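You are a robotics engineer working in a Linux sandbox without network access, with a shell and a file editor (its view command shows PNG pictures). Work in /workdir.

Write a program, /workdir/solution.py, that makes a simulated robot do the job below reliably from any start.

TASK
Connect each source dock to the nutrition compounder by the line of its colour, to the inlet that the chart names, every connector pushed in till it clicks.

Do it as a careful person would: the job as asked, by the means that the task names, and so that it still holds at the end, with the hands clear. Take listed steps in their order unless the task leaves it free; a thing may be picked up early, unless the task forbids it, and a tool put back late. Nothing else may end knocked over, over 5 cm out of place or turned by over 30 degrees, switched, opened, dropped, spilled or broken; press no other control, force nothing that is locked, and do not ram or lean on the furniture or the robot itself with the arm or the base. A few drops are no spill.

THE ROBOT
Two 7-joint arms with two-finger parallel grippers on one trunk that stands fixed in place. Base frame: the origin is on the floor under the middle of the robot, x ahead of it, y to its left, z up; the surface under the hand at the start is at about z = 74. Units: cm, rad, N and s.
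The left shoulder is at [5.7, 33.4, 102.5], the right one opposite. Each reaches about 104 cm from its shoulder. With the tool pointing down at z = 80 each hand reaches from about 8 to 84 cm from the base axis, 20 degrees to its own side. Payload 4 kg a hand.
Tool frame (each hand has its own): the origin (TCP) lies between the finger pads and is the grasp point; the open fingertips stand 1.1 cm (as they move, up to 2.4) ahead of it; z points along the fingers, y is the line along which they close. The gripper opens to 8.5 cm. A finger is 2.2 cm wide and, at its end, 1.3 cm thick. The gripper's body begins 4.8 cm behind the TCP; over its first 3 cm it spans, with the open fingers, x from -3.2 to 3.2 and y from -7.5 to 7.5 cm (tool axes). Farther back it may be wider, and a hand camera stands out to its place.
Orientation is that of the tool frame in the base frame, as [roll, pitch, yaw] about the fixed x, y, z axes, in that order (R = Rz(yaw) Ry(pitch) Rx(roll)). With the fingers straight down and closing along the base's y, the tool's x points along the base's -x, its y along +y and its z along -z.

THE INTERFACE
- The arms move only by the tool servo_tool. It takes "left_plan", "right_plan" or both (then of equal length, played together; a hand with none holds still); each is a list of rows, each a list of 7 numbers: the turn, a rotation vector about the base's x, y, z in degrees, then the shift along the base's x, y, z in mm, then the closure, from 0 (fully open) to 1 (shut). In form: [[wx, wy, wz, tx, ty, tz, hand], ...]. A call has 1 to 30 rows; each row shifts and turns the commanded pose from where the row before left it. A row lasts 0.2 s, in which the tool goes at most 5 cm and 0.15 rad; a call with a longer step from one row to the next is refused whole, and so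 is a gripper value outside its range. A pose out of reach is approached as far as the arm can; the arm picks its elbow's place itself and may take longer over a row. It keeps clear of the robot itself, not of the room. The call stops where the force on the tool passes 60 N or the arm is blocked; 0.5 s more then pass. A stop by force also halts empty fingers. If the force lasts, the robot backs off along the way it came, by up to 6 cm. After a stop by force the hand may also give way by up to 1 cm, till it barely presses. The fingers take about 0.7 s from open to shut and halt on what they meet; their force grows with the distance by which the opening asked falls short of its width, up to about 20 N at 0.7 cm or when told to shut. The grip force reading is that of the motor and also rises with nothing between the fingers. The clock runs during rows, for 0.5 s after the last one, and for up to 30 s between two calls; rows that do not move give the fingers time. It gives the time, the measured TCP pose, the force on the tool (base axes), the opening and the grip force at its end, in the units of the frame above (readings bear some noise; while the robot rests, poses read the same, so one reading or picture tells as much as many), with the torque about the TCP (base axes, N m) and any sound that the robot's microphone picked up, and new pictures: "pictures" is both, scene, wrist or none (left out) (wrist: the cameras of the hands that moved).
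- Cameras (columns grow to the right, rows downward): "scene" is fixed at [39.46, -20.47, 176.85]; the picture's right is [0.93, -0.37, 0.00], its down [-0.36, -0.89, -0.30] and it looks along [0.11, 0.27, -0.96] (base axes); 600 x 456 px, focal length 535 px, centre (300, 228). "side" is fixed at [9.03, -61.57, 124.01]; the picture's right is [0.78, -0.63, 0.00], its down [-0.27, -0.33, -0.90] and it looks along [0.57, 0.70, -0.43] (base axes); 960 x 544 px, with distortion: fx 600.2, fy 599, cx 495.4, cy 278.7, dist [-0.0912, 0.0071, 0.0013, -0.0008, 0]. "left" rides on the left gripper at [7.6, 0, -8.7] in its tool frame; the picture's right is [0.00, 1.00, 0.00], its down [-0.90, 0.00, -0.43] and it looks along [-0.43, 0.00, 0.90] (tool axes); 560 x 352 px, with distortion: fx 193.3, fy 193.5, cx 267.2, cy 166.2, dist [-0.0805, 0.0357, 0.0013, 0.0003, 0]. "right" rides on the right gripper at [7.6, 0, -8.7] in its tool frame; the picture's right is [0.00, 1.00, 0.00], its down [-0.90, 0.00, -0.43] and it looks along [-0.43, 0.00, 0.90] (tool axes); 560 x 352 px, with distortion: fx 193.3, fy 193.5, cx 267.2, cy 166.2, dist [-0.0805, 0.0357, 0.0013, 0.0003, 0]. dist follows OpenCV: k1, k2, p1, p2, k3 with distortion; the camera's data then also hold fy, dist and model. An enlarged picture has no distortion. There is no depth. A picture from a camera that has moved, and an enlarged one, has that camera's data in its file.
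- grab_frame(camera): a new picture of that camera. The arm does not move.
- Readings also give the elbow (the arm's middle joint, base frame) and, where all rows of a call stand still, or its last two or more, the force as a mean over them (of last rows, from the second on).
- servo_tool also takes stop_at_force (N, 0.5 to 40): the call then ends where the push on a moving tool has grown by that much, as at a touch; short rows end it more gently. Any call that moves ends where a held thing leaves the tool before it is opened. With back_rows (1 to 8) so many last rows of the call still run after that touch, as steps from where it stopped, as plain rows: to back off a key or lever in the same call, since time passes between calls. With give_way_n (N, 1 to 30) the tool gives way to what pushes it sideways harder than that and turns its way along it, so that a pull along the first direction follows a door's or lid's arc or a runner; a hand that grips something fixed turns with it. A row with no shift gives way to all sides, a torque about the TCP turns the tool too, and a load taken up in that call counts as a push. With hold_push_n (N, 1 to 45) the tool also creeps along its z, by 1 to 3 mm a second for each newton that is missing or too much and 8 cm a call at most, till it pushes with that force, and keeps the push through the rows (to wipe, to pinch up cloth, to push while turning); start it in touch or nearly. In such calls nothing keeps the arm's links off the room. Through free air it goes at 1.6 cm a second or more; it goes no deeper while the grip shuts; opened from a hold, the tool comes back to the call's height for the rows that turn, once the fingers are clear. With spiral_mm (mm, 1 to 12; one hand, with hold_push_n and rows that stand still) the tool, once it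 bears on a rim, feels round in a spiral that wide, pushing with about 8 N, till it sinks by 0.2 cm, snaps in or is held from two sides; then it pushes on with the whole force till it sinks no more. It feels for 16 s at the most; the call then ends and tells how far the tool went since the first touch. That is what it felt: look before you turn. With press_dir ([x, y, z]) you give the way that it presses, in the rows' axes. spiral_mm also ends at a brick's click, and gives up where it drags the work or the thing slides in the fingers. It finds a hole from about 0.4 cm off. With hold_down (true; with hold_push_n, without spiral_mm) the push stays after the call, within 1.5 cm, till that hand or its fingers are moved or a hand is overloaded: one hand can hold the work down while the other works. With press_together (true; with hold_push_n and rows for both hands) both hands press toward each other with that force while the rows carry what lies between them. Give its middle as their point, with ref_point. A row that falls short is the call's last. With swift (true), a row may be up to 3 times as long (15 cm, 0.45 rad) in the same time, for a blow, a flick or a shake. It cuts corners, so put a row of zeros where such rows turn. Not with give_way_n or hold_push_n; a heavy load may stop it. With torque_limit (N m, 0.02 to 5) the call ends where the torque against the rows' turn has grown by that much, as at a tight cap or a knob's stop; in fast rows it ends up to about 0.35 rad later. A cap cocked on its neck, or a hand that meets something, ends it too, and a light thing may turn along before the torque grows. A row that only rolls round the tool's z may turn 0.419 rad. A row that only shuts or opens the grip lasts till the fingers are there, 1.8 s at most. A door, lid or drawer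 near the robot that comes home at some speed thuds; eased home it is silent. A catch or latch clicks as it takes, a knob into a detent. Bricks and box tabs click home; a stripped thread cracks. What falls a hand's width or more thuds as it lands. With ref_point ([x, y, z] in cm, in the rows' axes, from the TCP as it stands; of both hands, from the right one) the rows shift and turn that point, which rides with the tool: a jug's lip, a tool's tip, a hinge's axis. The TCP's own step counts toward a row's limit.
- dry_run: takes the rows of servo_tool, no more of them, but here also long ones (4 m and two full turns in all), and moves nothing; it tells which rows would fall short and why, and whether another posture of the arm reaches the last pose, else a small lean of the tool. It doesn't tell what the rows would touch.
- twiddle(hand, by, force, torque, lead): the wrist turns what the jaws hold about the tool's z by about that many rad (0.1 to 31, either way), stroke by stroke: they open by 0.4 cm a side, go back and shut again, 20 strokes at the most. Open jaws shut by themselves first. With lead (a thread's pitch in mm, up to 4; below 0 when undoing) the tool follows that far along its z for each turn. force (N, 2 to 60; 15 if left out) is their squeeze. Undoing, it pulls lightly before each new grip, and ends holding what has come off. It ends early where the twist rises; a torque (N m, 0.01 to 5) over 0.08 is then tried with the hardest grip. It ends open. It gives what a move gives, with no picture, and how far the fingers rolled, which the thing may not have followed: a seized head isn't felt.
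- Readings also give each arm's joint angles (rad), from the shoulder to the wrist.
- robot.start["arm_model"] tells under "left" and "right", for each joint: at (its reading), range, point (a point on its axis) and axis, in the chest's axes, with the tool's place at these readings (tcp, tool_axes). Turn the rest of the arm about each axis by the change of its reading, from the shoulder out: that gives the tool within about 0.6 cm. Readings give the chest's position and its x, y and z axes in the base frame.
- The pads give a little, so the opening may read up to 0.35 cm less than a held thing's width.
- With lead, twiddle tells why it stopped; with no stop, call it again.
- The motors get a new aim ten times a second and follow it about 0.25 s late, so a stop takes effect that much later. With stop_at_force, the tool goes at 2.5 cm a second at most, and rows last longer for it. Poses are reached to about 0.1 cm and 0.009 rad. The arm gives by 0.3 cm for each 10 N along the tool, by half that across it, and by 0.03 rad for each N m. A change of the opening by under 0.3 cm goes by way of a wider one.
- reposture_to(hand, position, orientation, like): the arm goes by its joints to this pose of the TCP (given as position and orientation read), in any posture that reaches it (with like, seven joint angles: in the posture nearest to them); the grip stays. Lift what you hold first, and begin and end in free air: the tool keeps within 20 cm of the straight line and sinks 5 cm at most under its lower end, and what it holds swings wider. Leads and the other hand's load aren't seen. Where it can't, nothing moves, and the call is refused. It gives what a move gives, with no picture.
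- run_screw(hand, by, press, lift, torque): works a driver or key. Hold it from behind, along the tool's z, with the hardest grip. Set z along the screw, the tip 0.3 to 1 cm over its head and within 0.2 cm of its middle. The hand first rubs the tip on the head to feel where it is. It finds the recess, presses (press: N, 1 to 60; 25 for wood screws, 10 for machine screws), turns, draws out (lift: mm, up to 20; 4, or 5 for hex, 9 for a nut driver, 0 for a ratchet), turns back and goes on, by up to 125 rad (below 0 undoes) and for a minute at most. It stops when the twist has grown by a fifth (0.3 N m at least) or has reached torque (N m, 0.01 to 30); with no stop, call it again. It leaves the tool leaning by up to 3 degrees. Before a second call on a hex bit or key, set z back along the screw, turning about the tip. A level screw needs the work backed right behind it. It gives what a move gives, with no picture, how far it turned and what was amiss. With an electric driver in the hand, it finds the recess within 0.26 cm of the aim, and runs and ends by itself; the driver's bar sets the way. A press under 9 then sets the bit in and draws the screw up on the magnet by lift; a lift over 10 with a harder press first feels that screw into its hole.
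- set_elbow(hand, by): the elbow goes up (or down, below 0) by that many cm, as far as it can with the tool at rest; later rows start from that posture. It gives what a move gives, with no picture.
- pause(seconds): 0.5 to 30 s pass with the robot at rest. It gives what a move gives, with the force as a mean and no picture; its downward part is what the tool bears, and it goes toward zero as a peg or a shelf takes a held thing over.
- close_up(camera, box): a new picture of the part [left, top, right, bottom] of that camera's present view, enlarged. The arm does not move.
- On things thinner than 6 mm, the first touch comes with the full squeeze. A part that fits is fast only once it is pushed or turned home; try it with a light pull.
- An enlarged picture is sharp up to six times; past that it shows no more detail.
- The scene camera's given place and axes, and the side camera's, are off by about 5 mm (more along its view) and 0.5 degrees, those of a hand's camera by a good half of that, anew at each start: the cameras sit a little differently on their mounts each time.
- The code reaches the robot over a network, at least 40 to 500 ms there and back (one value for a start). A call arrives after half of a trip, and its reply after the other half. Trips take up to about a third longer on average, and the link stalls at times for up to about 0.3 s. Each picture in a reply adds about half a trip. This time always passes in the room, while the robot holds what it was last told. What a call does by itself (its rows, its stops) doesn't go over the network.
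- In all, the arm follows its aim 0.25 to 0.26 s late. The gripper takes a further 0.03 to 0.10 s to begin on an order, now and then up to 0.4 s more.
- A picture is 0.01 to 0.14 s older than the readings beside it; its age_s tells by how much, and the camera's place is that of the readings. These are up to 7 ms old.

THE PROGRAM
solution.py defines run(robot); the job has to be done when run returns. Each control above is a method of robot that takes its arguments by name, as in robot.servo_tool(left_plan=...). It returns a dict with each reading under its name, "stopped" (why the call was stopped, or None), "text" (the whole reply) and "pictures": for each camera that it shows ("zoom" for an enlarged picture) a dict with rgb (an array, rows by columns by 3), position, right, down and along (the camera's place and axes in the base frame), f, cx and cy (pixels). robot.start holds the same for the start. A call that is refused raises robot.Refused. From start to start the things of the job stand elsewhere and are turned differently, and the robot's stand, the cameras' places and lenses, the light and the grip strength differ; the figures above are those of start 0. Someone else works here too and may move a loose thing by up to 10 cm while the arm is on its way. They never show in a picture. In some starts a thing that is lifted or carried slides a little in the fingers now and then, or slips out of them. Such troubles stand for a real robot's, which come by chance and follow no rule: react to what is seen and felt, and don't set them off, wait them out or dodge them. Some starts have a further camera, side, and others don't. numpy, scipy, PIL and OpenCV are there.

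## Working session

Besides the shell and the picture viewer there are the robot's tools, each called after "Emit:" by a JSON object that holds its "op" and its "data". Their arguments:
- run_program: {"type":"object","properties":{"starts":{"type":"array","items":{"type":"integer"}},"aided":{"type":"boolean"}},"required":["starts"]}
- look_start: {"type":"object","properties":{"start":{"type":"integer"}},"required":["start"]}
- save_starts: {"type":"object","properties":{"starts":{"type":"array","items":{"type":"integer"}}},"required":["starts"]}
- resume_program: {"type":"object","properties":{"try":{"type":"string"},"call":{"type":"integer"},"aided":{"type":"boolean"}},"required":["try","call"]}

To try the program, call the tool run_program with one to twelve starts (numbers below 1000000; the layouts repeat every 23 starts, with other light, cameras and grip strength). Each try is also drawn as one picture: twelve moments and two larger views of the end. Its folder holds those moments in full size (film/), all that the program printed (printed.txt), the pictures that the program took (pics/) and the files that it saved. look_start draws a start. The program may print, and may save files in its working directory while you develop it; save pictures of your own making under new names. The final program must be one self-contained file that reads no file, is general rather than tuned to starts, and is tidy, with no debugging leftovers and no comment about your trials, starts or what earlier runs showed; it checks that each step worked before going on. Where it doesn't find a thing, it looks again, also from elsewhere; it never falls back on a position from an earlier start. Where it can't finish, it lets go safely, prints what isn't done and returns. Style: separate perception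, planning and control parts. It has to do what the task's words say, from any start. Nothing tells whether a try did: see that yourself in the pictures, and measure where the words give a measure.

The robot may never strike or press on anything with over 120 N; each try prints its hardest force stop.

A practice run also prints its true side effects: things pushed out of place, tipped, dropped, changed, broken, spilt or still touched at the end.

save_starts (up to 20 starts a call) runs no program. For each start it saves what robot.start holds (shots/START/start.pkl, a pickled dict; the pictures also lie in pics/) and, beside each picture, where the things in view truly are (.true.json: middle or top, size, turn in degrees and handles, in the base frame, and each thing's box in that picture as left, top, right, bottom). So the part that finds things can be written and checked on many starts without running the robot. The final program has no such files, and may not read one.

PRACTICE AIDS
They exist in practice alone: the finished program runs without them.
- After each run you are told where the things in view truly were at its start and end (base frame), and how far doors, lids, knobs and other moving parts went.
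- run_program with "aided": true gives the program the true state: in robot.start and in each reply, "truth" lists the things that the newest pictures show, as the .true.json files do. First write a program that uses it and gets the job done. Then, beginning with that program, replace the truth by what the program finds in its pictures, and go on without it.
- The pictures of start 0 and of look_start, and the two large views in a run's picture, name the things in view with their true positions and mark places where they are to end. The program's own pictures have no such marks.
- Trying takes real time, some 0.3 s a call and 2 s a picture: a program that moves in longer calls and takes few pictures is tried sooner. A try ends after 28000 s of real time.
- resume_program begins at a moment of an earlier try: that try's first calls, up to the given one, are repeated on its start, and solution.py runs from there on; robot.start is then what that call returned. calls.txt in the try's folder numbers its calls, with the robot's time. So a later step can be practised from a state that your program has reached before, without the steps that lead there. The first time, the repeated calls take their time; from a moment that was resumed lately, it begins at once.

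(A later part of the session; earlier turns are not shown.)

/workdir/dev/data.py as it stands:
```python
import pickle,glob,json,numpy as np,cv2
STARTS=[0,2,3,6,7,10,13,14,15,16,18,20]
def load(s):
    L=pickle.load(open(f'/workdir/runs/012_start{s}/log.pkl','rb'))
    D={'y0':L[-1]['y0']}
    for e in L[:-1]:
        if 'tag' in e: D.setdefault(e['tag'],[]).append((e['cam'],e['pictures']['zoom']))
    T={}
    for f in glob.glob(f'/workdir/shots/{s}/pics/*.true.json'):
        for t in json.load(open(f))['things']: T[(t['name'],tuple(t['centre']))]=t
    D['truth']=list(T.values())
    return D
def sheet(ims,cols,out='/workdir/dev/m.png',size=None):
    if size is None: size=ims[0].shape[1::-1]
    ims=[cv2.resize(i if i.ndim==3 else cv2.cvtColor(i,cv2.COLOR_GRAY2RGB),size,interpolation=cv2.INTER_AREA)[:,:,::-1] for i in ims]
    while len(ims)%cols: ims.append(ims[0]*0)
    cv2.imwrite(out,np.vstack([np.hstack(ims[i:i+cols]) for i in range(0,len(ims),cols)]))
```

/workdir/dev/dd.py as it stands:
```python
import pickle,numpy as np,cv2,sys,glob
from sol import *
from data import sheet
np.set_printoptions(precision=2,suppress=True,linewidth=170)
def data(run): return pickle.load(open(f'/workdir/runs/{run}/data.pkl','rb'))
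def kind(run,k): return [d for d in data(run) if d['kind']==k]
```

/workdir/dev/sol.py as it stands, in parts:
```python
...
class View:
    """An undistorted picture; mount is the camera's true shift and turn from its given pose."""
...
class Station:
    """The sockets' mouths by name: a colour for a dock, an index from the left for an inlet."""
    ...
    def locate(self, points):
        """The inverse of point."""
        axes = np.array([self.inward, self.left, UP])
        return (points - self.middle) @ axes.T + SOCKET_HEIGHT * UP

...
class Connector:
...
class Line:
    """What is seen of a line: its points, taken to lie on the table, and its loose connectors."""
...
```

Emit:
{"op": "run_program", "data": {"starts": [16,4,5,8], "aided": true}}

```text
start 16: the program ran to its end; ended at 436 s after 203 calls; force stops 0; side effects: none; picture: runs/015_start16/film.png
truly, at the start (base frame, cm): yellow line middle [55.9, -0.8, 74.3]; yellow connector middle [68.5, 3.6, 74.7], turned -102.0 degrees; yellow connector middle [65.5, -10.0, 74.7], turned -102.0 degrees; red line middle [55.6, 18.5, 74.3]; red connector middle [61.7, 28.0, 74.7], turned -53.0 degrees; red connector middle [70.0, 16.7, 74.7], turned -53.0 degrees; green line middle [64.9, -30.4, 74.3]; green connector middle [69.6, -18.0, 74.7], turned -53.0 degrees; green connector middle [78.1, -29.1, 74.7], turned -53.0 degrees; blue line middle [54.5, 19.8, 74.5]; blue connector middle [67.9, 24.9, 74.7], turned -110.0 degrees; blue connector middle [63.2, 11.7, 74.7], turned -110.0 degrees; amino acid bottle middle [76.3, 30.5, 87.9], turned -90.0 degrees; glucose bottle middle [76.3, 22.0, 87.9], turned -90.0 degrees; sterile water bottle middle [76.2, -20.5,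 87.9], turned -90.0 degrees; saline bottle middle [76.2, -12.0, 87.9], turned -90.0 degrees
truly, at the end (base frame, cm): yellow line middle [37.7, 57.8, 74.3]; yellow connector middle [47.8, 65.4, 74.8], turned -85.0 degrees; yellow connector middle [49.0, 56.7, 74.8], turned -58.0 degrees; red line middle [55.6, 18.5, 74.3]; red connector middle [61.7, 28.0, 74.8], turned -54.0 degrees; red connector middle [70.1, 16.8, 74.8], turned -53.0 degrees; green line middle [37.8, -21.9, 74.3]; green connector middle [48.9, -16.3, 74.8], turned -94.0 degrees; green connector middle [47.4, -22.0, 74.8], turned -46.0 degrees; blue line middle [54.4, 19.8, 74.5]; blue connector middle [67.9, 24.9, 74.8], turned -109.0 degrees; blue connector middle [63.0, 11.8, 74.8], turned -109.0 degrees; glucose bottle middle [76.3, 22.0, 87.9], turned -90.0 degrees; amino acid bottle middle [76.3, 30.5, 87.9], turned -90.0 degrees; saline bottle middle [76.2, -12.0, 87.9], turned -90.0 degrees
Looking again, as a finger came down on something.
Looking again, as a finger came down on something.
Looking again, as a finger came down on something.
Looking again, as a finger came down on something.
Looking again, as a finger came down on something.
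Looking again, as the red line is no longer where it was.
Looking again, as a finger came down on something.
Looking again, as a finger came down on something.
Looking again, as the right hand fell short by 8.7 cm.
Looking again, as a finger came down on something.
Not done: the red line is not seated in inlet 3.
Not done: the red line is not seated in its dock.
Not done: the yellow line is not seated in inlet 2.
Not done: the yellow line is not seated in its dock.
Not done: the green line is not seated in inlet 1.
Not done: the green line is not seated in its dock.
Not done: the blue line is not seated in inlet 4.
Not done: the blue line is not seated in its dock.

start 4: the program ran to its end; ended at 786 s after 441 calls; force stops 0; side effects: none; picture: runs/015_start4/film.png
truly, at the start (base frame, cm): yellow line middle [47.2, 2.5, 74.3]; yellow connector middle [59.6, 7.3, 74.7], turned -100.0 degrees; yellow connector middle [57.0, -6.4, 74.7], turned -100.0 degrees; red line middle [45.0, 27.9, 74.3]; red connector middle [56.8, 34.1, 74.7], turned -94.0 degrees; red connector middle [55.8, 20.2, 74.7], turned -94.0 degrees; green line middle [51.3, -26.1, 74.3]; green connector middle [64.6, -24.9, 74.7], turned -117.0 degrees; green connector middle [58.2, -37.4, 74.7], turned -117.0 degrees; blue line middle [56.8, 15.0, 74.3]; blue connector middle [64.8, 25.7, 74.7], turned -68.0 degrees; blue connector middle [69.9, 12.7, 74.7], turned -68.0 degrees; sterile water bottle middle [76.2, -25.5, 87.9], turned -90.0 degrees; saline bottle middle [76.2, -17.0, 87.9], turned -90.0 degrees; amino acid bottle middle [76.3, 25.5, 87.9], turned -90.0 degrees; glucose bottle middle [76.3, 17.0, 87.9], turned -90.0 degrees
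truly, at the end (base frame, cm): yellow line middle [60.2, 13.7, 77.2]; yellow connector middle [70.1, 25.5, 79.0], turned -89.0 degrees; yellow connector middle [70.1, 2.2, 79.0], turned -90.0 degrees; red line middle [59.7, 7.3, 76.5]; red connector middle [70.1, 17.0, 79.0], turned -90.0 degrees; red connector middle [70.1, -2.2, 79.0], turned -90.0 degrees; green line middle [60.2, -5.1, 77.0]; green connector middle [70.1, 6.6, 79.0], turned -89.0 degrees; green connector middle [70.1, -17.0, 79.0], turned -90.0 degrees; blue line middle [59.4, -15.3, 78.5]; blue connector middle [70.1, -25.5, 79.0], turned 90.0 degrees; blue connector middle [70.1, -6.6, 79.0], turned 90.0 degrees
All eight connectors have clicked in.

start 5: the program ran to its end; ended at 690 s after 360 calls; force stops 0; side effects: none; picture: runs/015_start5/film.png
truly, at the start (base frame, cm): yellow line middle [53.9, -14.0, 74.3]; yellow connector middle [64.1, -5.6, 74.7], turned -82.0 degrees; yellow connector middle [66.1, -19.4, 74.7], turned -82.0 degrees; red line middle [58.1, 41.5, 74.3]; red connector middle [71.3, 43.0, 74.7], turned -115.0 degrees; red connector middle [65.4, 30.4, 74.7], turned -115.0 degrees; green line middle [44.7, -33.0, 74.3]; green connector middle [51.7, -22.2, 74.7], turned -67.0 degrees; green connector middle [58.1, -34.0, 74.7], turned -63.0 degrees; blue line middle [54.1, 15.1, 74.3]; blue connector middle [64.4, 23.4, 74.7], turned -83.0 degrees; blue connector middle [66.1, 9.5, 74.7], turned -83.0 degrees; amino acid bottle middle [76.3, 25.5, 87.9], turned -90.0 degrees; glucose bottle middle [76.3, 17.0, 87.9], turned -90.0 degrees; saline bottle middle [76.2, -17.0, 87.9], turned -90.0 degrees; sterile water bottle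 middle [76.2, -25.5, 87.9], turned -90.0 degrees
truly, at the end (base frame, cm): yellow line middle [60.1, 13.7, 77.1]; yellow connector middle [70.1, 25.5, 79.0], turned -90.0 degrees; yellow connector middle [70.1, 2.2, 79.0], turned -91.0 degrees; red line middle [59.6, 7.3, 76.7]; red connector middle [70.2, 17.0, 79.0], turned -90.0 degrees; red connector middle [70.1, -2.2, 79.0], turned -90.0 degrees; green line middle [60.3, -5.1, 76.8]; green connector middle [70.1, 6.6, 79.0], turned -90.0 degrees; green connector middle [70.1, -17.0, 79.0], turned -90.0 degrees; blue line middle [59.5, -16.0, 76.7]; blue connector middle [70.1, -6.6, 79.0], turned -90.0 degrees; blue connector middle [70.1, -25.5, 79.0], turned -90.0 degrees
All eight connectors have clicked in.

start 8: the program ran to its end; ended at 665 s after 384 calls; force stops 0; side effects: none; picture: runs/015_start8/film.png
truly, at the start (base frame, cm): yellow line middle [50.1, -14.5, 74.3]; yellow connector middle [58.3, -4.1, 74.7], turned -70.0 degrees; yellow connector middle [63.1, -17.2, 74.7], turned -70.0 degrees; red line middle [57.5, 16.2, 74.3]; red connector middle [66.4, 26.1, 74.7], turned -73.0 degrees; red connector middle [70.3, 12.7, 74.7], turned -74.0 degrees; green line middle [49.8, -28.9, 74.3]; green connector middle [61.5, -22.7, 74.7], turned -94.0 degrees; green connector middle [60.6, -36.7, 74.7], turned -94.0 degrees; blue line middle [52.6, 7.1, 74.5]; blue connector middle [64.4, 13.5, 74.8], turned -90.0 degrees; blue connector middle [63.1, 2.5, 74.7], turned -74.0 degrees; amino acid bottle middle [76.3, 25.5, 87.9], turned -90.0 degrees; glucose bottle middle [76.3, 17.0, 87.9], turned -90.0 degrees; saline bottle middle [76.3, -17.0,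 87.9], turned -90.0 degrees; sterile water bottle middle [76.3, -25.5, 87.9], turned -90.0 degrees
truly, at the end (base frame, cm): yellow line middle [60.1, 13.7, 77.2]; yellow connector middle [70.2, 25.5, 79.0], turned -90.0 degrees; yellow connector middle [70.1, 2.2, 78.9], turned -90.0 degrees; red line middle [59.9, 6.8, 76.4]; red connector middle [70.1, 17.0, 79.0], turned -90.0 degrees; red connector middle [70.1, -2.2, 79.0], turned -90.0 degrees; green line middle [60.2, -5.1, 76.9]; green connector middle [70.1, 6.6, 78.9], turned -90.0 degrees; green connector middle [70.1, -17.0, 79.0], turned -90.0 degrees; blue line middle [59.5, -16.1, 76.8]; blue connector middle [70.1, -6.6, 79.0], turned -89.0 degrees; blue connector middle [70.1, -25.5, 79.0], turned -89.0 degrees
All eight connectors have clicked in.
```

```bash
cd /workdir; grep -v '  #' runs/015_start16/dbg.txt | cut -c1-170; sed 's/ q \[.*\]//' runs/015_start16/dbg.txt | cut -c1-150 | grep -B6 'came down' | head -40
```

```text
   8.0 DOCKS (array([70.37,  4.5 , 78.88]), 0.7624290513024686)
  71.2 STATION 9.7s ({'red': array([71.  , 22.01, 79.09]), 'yellow': array([70.99, 30.46, 79.14]), 'green': array([ 70.97, -11.93,  79.01]), 'blue': array([ 70.98, -20.42
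  71.2 CHART {'red': 2, 'yellow': 1, 'green': 0, 'blue': 3}
  71.2 CHART {'red': 2, 'yellow': 1, 'green': 0, 'blue': 3}
  71.2 LINES 2.1s r*[(-9, 23, 30), (-1, 11, 40)] y[(-3, -1, -10), (-6, -15, -10)] g[(-2, -23, 30), (7, -34, 40)] b[(-3, 20, -20), (-8, 7, -10)]
  71.2 STEP 0.5s ('Shift', 'green', 'right') (array([-10.6 , -39.1 ,   2.35]), array([-39.  , -28.  ,   2.75]), False)
 112.9 LINES 2.0s r*[(-9, 23, 30), (-1, 12, 40)] y[(-3, -1, -10), (-6, -15, -10)] g[(-23, -21, 0), (-24, -27, 40)] b[(-3, 20, -10), (-8, 7, -20)]
 112.9 STEP 0.8s ('Shift', 'blue', 'right') (array([-22.95,  11.46,   2.35]), array([-39.  , -51.  ,   2.75]), False)
 132.0 SETBACK a finger came down on something
 143.5 LINES 2.1s r*[(-1, 12, 40), (-9, 23, 30)] y[(-6, -15, -10), (-3, -1, -10)] g[(-22, -21, 0), (-24, -27, 40)] b[(-4, 20, -20), (-8, 7, -20)]
 143.5 STEP 0.5s ('Shift', 'yellow', 'left') (array([-20.89,  -4.75,   2.35]), array([-39.  ,  51.  ,   2.75]), False)
 186.2 LINES 2.2s r*[(-1, 11, 30), (-9, 23, 30)] y[(-22, 52, 30), (-23, 60, 10)] g[(-23, -21, -10), (-24, -27, 40)] b[(-3, 20, -10), (-8, 7, -10)]
 186.2 STEP 0.3s ('Shift', 'blue', 'right') (array([-23.1 ,  11.62,   2.35]), array([-39.  , -51.  ,   2.75]), False)
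 203.7 SETBACK a finger came down on something
 216.6 LINES 1.9s r*[(-9, 23, 30), (-1, 12, 40)] y[(-23, 60, 10), (-22, 52, 30)] g[(-23, -21, 0), (-24, -27, 40)] b[(-4, 20, -20), (-8, 7, -20)]
 216.6 STEP 0.4s ('Shift', 'blue', 'right') (array([-23.02,  11.6 ,   2.35]), array([-39.  , -51.  ,   2.75]), False)
 235.0 SETBACK a finger came down on something
 245.8 LINES 2.3s r*[(-9, 23, 40), (-2, 11, 30)] y[(-22, 52, 30), (-23, 60, 10)] g[(-23, -21, 0), (-24, -27, 40)] b[(-4, 20, -10), (-8, 7, -10)]
 245.8 STEP 0.4s ('Shift', 'red', 'left') (array([-21.08,  11.77,   2.35]), array([-39.  ,  28.  ,   2.75]), False)
 263.1 SETBACK a finger came down on something
 274.1 LINES 2.2s r*[(-1, 12, 40), (-9, 23, 40)] y[(-23, 60, 10), (-22, 52, 30)] g[(-23, -21, 0), (-24, -27, 40)] b[(-4, 20, -20), (-8, 7, -20)]
 274.1 STEP 0.3s ('Shift', 'blue', 'right') (array([-23.17,  11.8 ,   2.35]), array([-39.  , -51.  ,   2.75]), False)
 291.4 SETBACK a finger came down on something
 304.3 LINES 2.0s r*[(-9, 23, 40), (-1, 12, 40)] y[(-24, 60, 10), (-22, 52, 30)] g[(-24, -27, 40), (-23, -21, 0)] b[(-4, 20, -20), (-8, 7, -20)]
 304.3 STEP 0.9s ('Shift', 'red', 'right') (array([-51.84,  21.68,   2.35]), array([-39.  ,   0.  ,   2.75]), False)
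 319.7 SETBACK the red line is no longer where it was
 331.7 LINES 2.2s r*[(-2, 11, 30), (-9, 23, 40)] y[(-22, 52, 30), (-24, 60, 0)] g[(-23, -21, 0), (-24, -27, 40)] b[(-4, 20, -10), (-8, 7, -10)]
 331.7 STEP 0.4s ('Shift', 'red', 'left') (array([-21.13,  11.68,   2.35]), array([-39.  ,  28.  ,   2.75]), False)
 349.1 SETBACK a finger came down on something
 360.2 LINES 2.2s r*[(-1, 12, 40), (-9, 23, 30)] y[(-22, 52, 30), (-23, 60, 0)] g[(-23, -21, -10), (-24, -27, 40)] b[(-3, 20, -10), (-8, 7, -10)]
 360.2 STEP 0.4s ('Shift', 'red', 'left') (array([-21.23,  11.78,   2.35]), array([-39.  ,  28.  ,   2.75]), False)
 376.1 SETBACK a finger came down on something
 388.3 LINES 2.1s r*[(-1, 11, 30), (-9, 23, 30)] y[(-23, 60, 10), (-22, 52, 30)] g[(-24, -27, 40), (-23, -21, 0)] b[(-4, 20, -20), (-8, 7, -20)]
 388.3 STEP 1.4s ('Shift', 'red', 'right') (array([-51.76,  21.75,   2.35]), array([-39.  ,   0.  ,   2.75]), False)
 406.1 SETBACK the right hand fell short by 8.7 cm
 417.0 LINES 2.1s r*[(-9, 23, 40), (-2, 12, 40)] y[(-22, 52, 30), (-23, 61, 10)] g[(-22, -21, 0), (-24, -27, 50)] b[(-4, 20, -20), (-8, 7, -20)]
 417.0 STEP 0.4s ('Shift', 'red', 'left') (array([-21.16,  11.7 ,   2.35]), array([-39.  ,  28.  ,   2.75]), False)
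 434.0 SETBACK a finger came down on something
 126.2   #60 zoom {'camera': 'right', 'box': [126, 57, 406, 233]}
 128.0   #61 servo r 3 [48.23, 16.51, 78.12] F [-0.7, 0.4, 0.4] o 1.93  
 128.8   #62 servo r 1 [47.81, 16.43, 77.92] F [-0.2, -0.2, -1.1] o 1.93  
 129.7   #63 servo r 1 [48.01, 16.45, 77.9] F [1.2, 0.3, -0.4] o 1.93  
 130.5   #64 servo r 1 [47.91, 16.52, 78.02] F [0.4, 0.3, 0.2] o 1.93  
 132.0   #65 servo r 1 [47.89, 16.44, 76.87] F [-0.1, -0.6, 1.2] o 1.93 stopped in row 1 (right hand): the force on the tool changed by as much as was
 132.0 SETBACK a finger came down on something
--
 197.8   #93 repos r 0 [45.56, 13.92, 104.05] F [0.6, 0.5, 0.5] o 1.93  
 199.6   #94 servo r 6 [47.87, 16.56, 87.41] F [-0.7, -0.7, -0.5] o 1.93  
 199.6   #95 zoom {'camera': 'right', 'box': [126, 55, 406, 231]}
 201.5   #96 servo r 3 [47.88, 16.77, 77.93] F [0.5, 1.0, 0.2] o 1.93  
 202.3   #97 servo r 1 [47.83, 16.59, 78.03] F [1.5, -0.1, -0.7] o 1.93  
 203.7   #98 servo r 1 [47.81, 16.64, 76.88] F [-0.7, -0.2, 0.6] o 1.93 stopped in row 1 (right hand): the force on the tool changed by as much as was
 203.7 SETBACK a finger came down on something
--
 230.1   #108 servo r 6 [47.84, 16.58, 87.36] F [0.2, -0.2, -0.7] o 1.93  
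 230.1   #109 zoom {'camera': 'right', 'box': [127, 56, 407, 232]}
 232.0   #110 servo r 3 [48.02, 16.63, 77.91] F [-0.4, 0.5, -0.2] o 1.93  
 232.8   #111 servo r 1 [47.87, 16.68, 78.13] F [-0.2, 0.5, -0.5] o 1.93  
 233.6   #112 servo r 1 [47.88, 16.59, 77.91] F [0.5, 0.0, 0.4] o 1.93  
 235.0   #113 servo r 1 [47.9, 16.7, 76.87] F [-1.3, -1.4, 2.7] o 1.93 stopped in row 1 (right hand): the force on the tool changed by as much as was 
 235.0 SETBACK a finger came down on something
--
 257.2   #121 repos l 0 [49.91, 16.78, 104.06] F [0.7, 0.9, -0.1] o 2.72  
 258.9   #122 servo l 6 [49.89, 17.03, 87.54] F [0.1, 0.2, -0.6] o 1.92  
 258.9   #123 zoom {'camera': 'left', 'box': [128, 55, 408, 231]}
 260.8   #124 servo l 3 [49.77, 16.48, 77.79] F [-0.4, 0.0, 1.1] o 1.92  
 261.6   #125 servo l 1 [49.69, 16.62, 77.99] F [0.1, -0.8, 0.0] o 1.92  
 263.1   #126 servo l 1 [49.64, 16.57, 76.84] F [-0.5, 0.0, 1.4] o 1.92 stopped in row 1 (left hand): the force on the tool changed by as much as was 
 263.1 SETBACK a finger came down on something
--
 285.4   #135 repos r 0 [45.43, 14.01, 104.03] F [-0.2, 0.4, -0.2] o 1.93  
 287.1   #136 servo r 6 [47.66, 16.85, 87.34] F [-0.5, -0.3, -0.3] o 1.93  
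 287.1   #137 zoom {'camera': 'right', 'box': [127, 57, 407, 233]}
 289.1   #138 servo r 3 [47.84, 16.79, 78.1] F [1.2, 0.2, -0.5] o 1.93  
 289.9   #139 servo r 1 [47.77, 16.83, 77.96] F [0.8, -0.6, 0.3] o 1.93  
 291.4   #140 servo r 1 [47.82, 16.82, 76.88] F [-0.1, -0.6, 0.1] o 1.93 stopped in row 1 (right hand): the force on the tool changed by as much as wa
 291.4 SETBACK a finger came down on something
--
```

View /workdir/runs/015_start16/film.png

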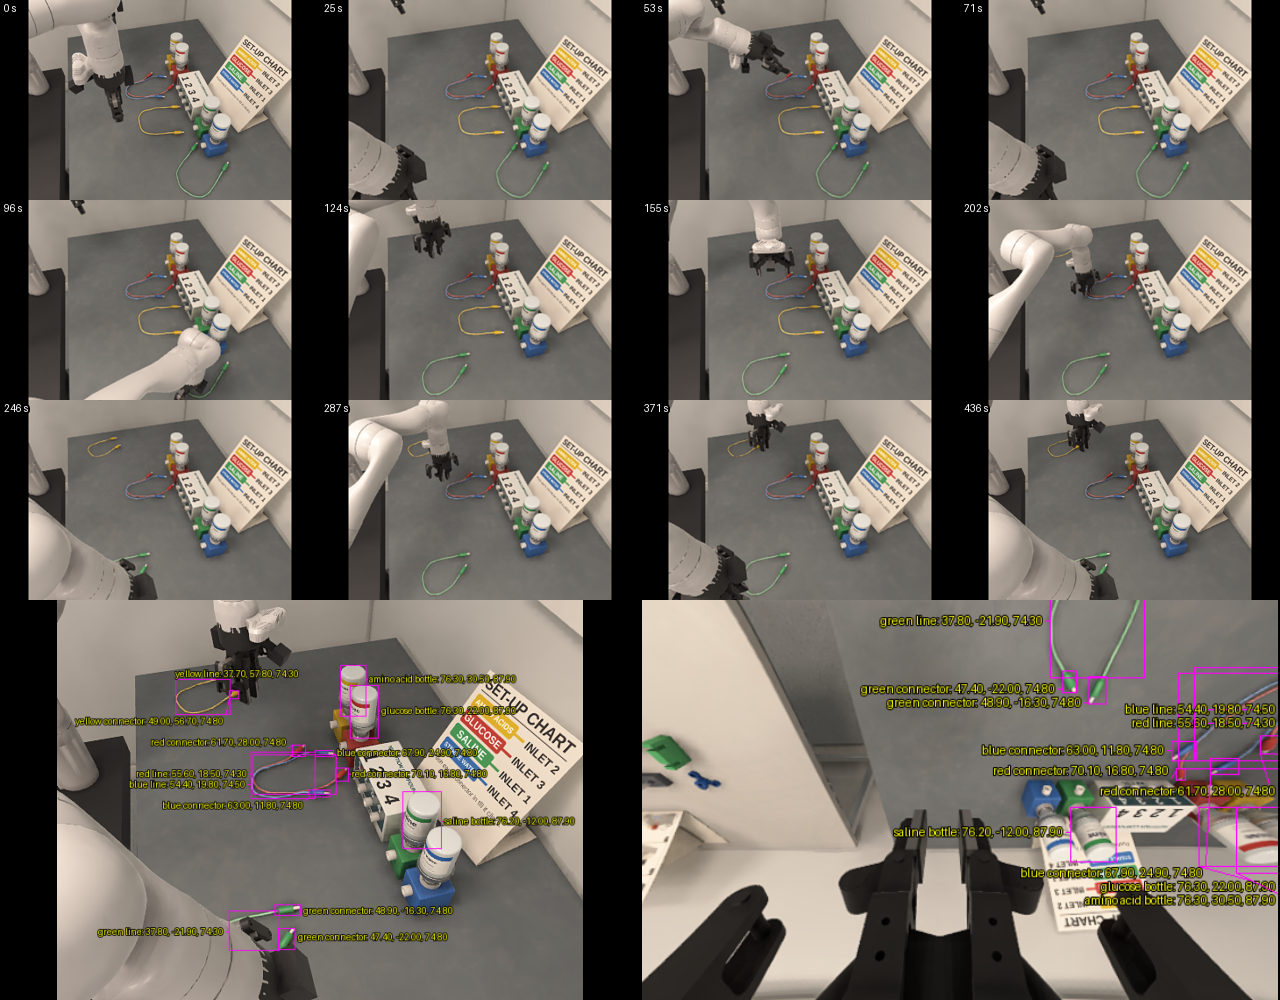

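```bash
cd /workdir/dev && cat > t15.py <<'E'
from dd import *
def topview(d,st,box=(-55,12,-70,70),k=9):
    H,W=int((box[1]-box[0])*k),int((box[3]-box[2])*k); im=np.full((H,W,3),60,'u1')
    col=dict(red=(255,60,60),yellow=(250,220,40),green=(60,220,80),blue=(80,140,255))
    def px(p):
        q=st.locate(np.asarray(p,float)); return np.stack([(box[3]-q[...,1])*k,(box[1]-q[...,0])*k],-1).astype(int)
    for c,l in d.items():
        for p in px(l.points): cv2.circle(im,tuple(p),1,col[c],-1)
        for n in l.connectors: cv2.arrowedLine(im,tuple(px(n.middle-2*n.axis)),tuple(px(n.middle+3*n.axis)),(255,255,255),1)
    for m in st.sockets.values(): cv2.circle(im,tuple(px(m)),5,(255,255,255),1)
    return im,px
def lines_of(d): return {c:Line(p.astype(float),[Connector(*n) for n in N],cov) for c,(p,N,cov) in d['lines'].items()}
if __name__=='__main__':
    r='015_start16'; st=Station(kind(r,'cal')[-1]['sockets'])
    d=kind(r,'lines')[7]
    im,_=topview(lines_of(d),st)
    V=[View(*v).picture['rgb'] for v in d['views']]
    cv2.imwrite('m.png',np.vstack([im,np.hstack([cv2.resize(v,(630,396)) for v in V[:2]])])[:,:,::-1])
E
python t15.py; ls ../runs/015_start16/pics | sed -n 1,200p | grep -v json | tr '\n' ' '
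```

```text
000_left.png 000_right.png 000_scene.png 000_side.png 004_zoom.png 005_zoom.png 011_zoom.png 012_zoom.png 015_zoom.png 017_zoom.png 020_zoom.png 022_zoom.png 024_zoom.png 030_zoom.png 031_zoom.png 033_zoom.png 035_zoom.png 038_zoom.png 040_zoom.png 043_zoom.png 047_zoom.png 049_zoom.png 050_zoom.png 051_zoom.png 055_zoom.png 068_zoom.png 069_zoom.png 070_zoom.png 071_zoom.png 077_zoom.png 088_zoom.png 089_zoom.png 090_zoom.png 091_zoom.png 096_zoom.png 110_zoom.png 111_zoom.png 112_zoom.png 113_zoom.png 118_zoom.png 127_zoom.png 128_zoom.png 129_zoom.png 130_zoom.png 135_zoom.png 144_zoom.png 145_zoom.png 146_zoom.png 147_zoom.png 151_zoom.png 159_zoom.png 160_zoom.png 161_zoom.png 162_zoom.png 166_zoom.png 175_zoom.png 176_zoom.png 177_zoom.png 178_zoom.png 182_zoom.png 187_zoom.png 188_zoom.png 189_zoom.png 190_zoom.png 194_zoom.png 201_zoom.png 202_zoom.png 203_zoom.png 204_zoom.png 208_zoom.png 214_zoom.png 215_zoom.png 216_zoom.png 217_zoom.png 229_zoom.png 230_zoom.png 231_zoom.png 232_zoom.png 235_zoom.png 
```

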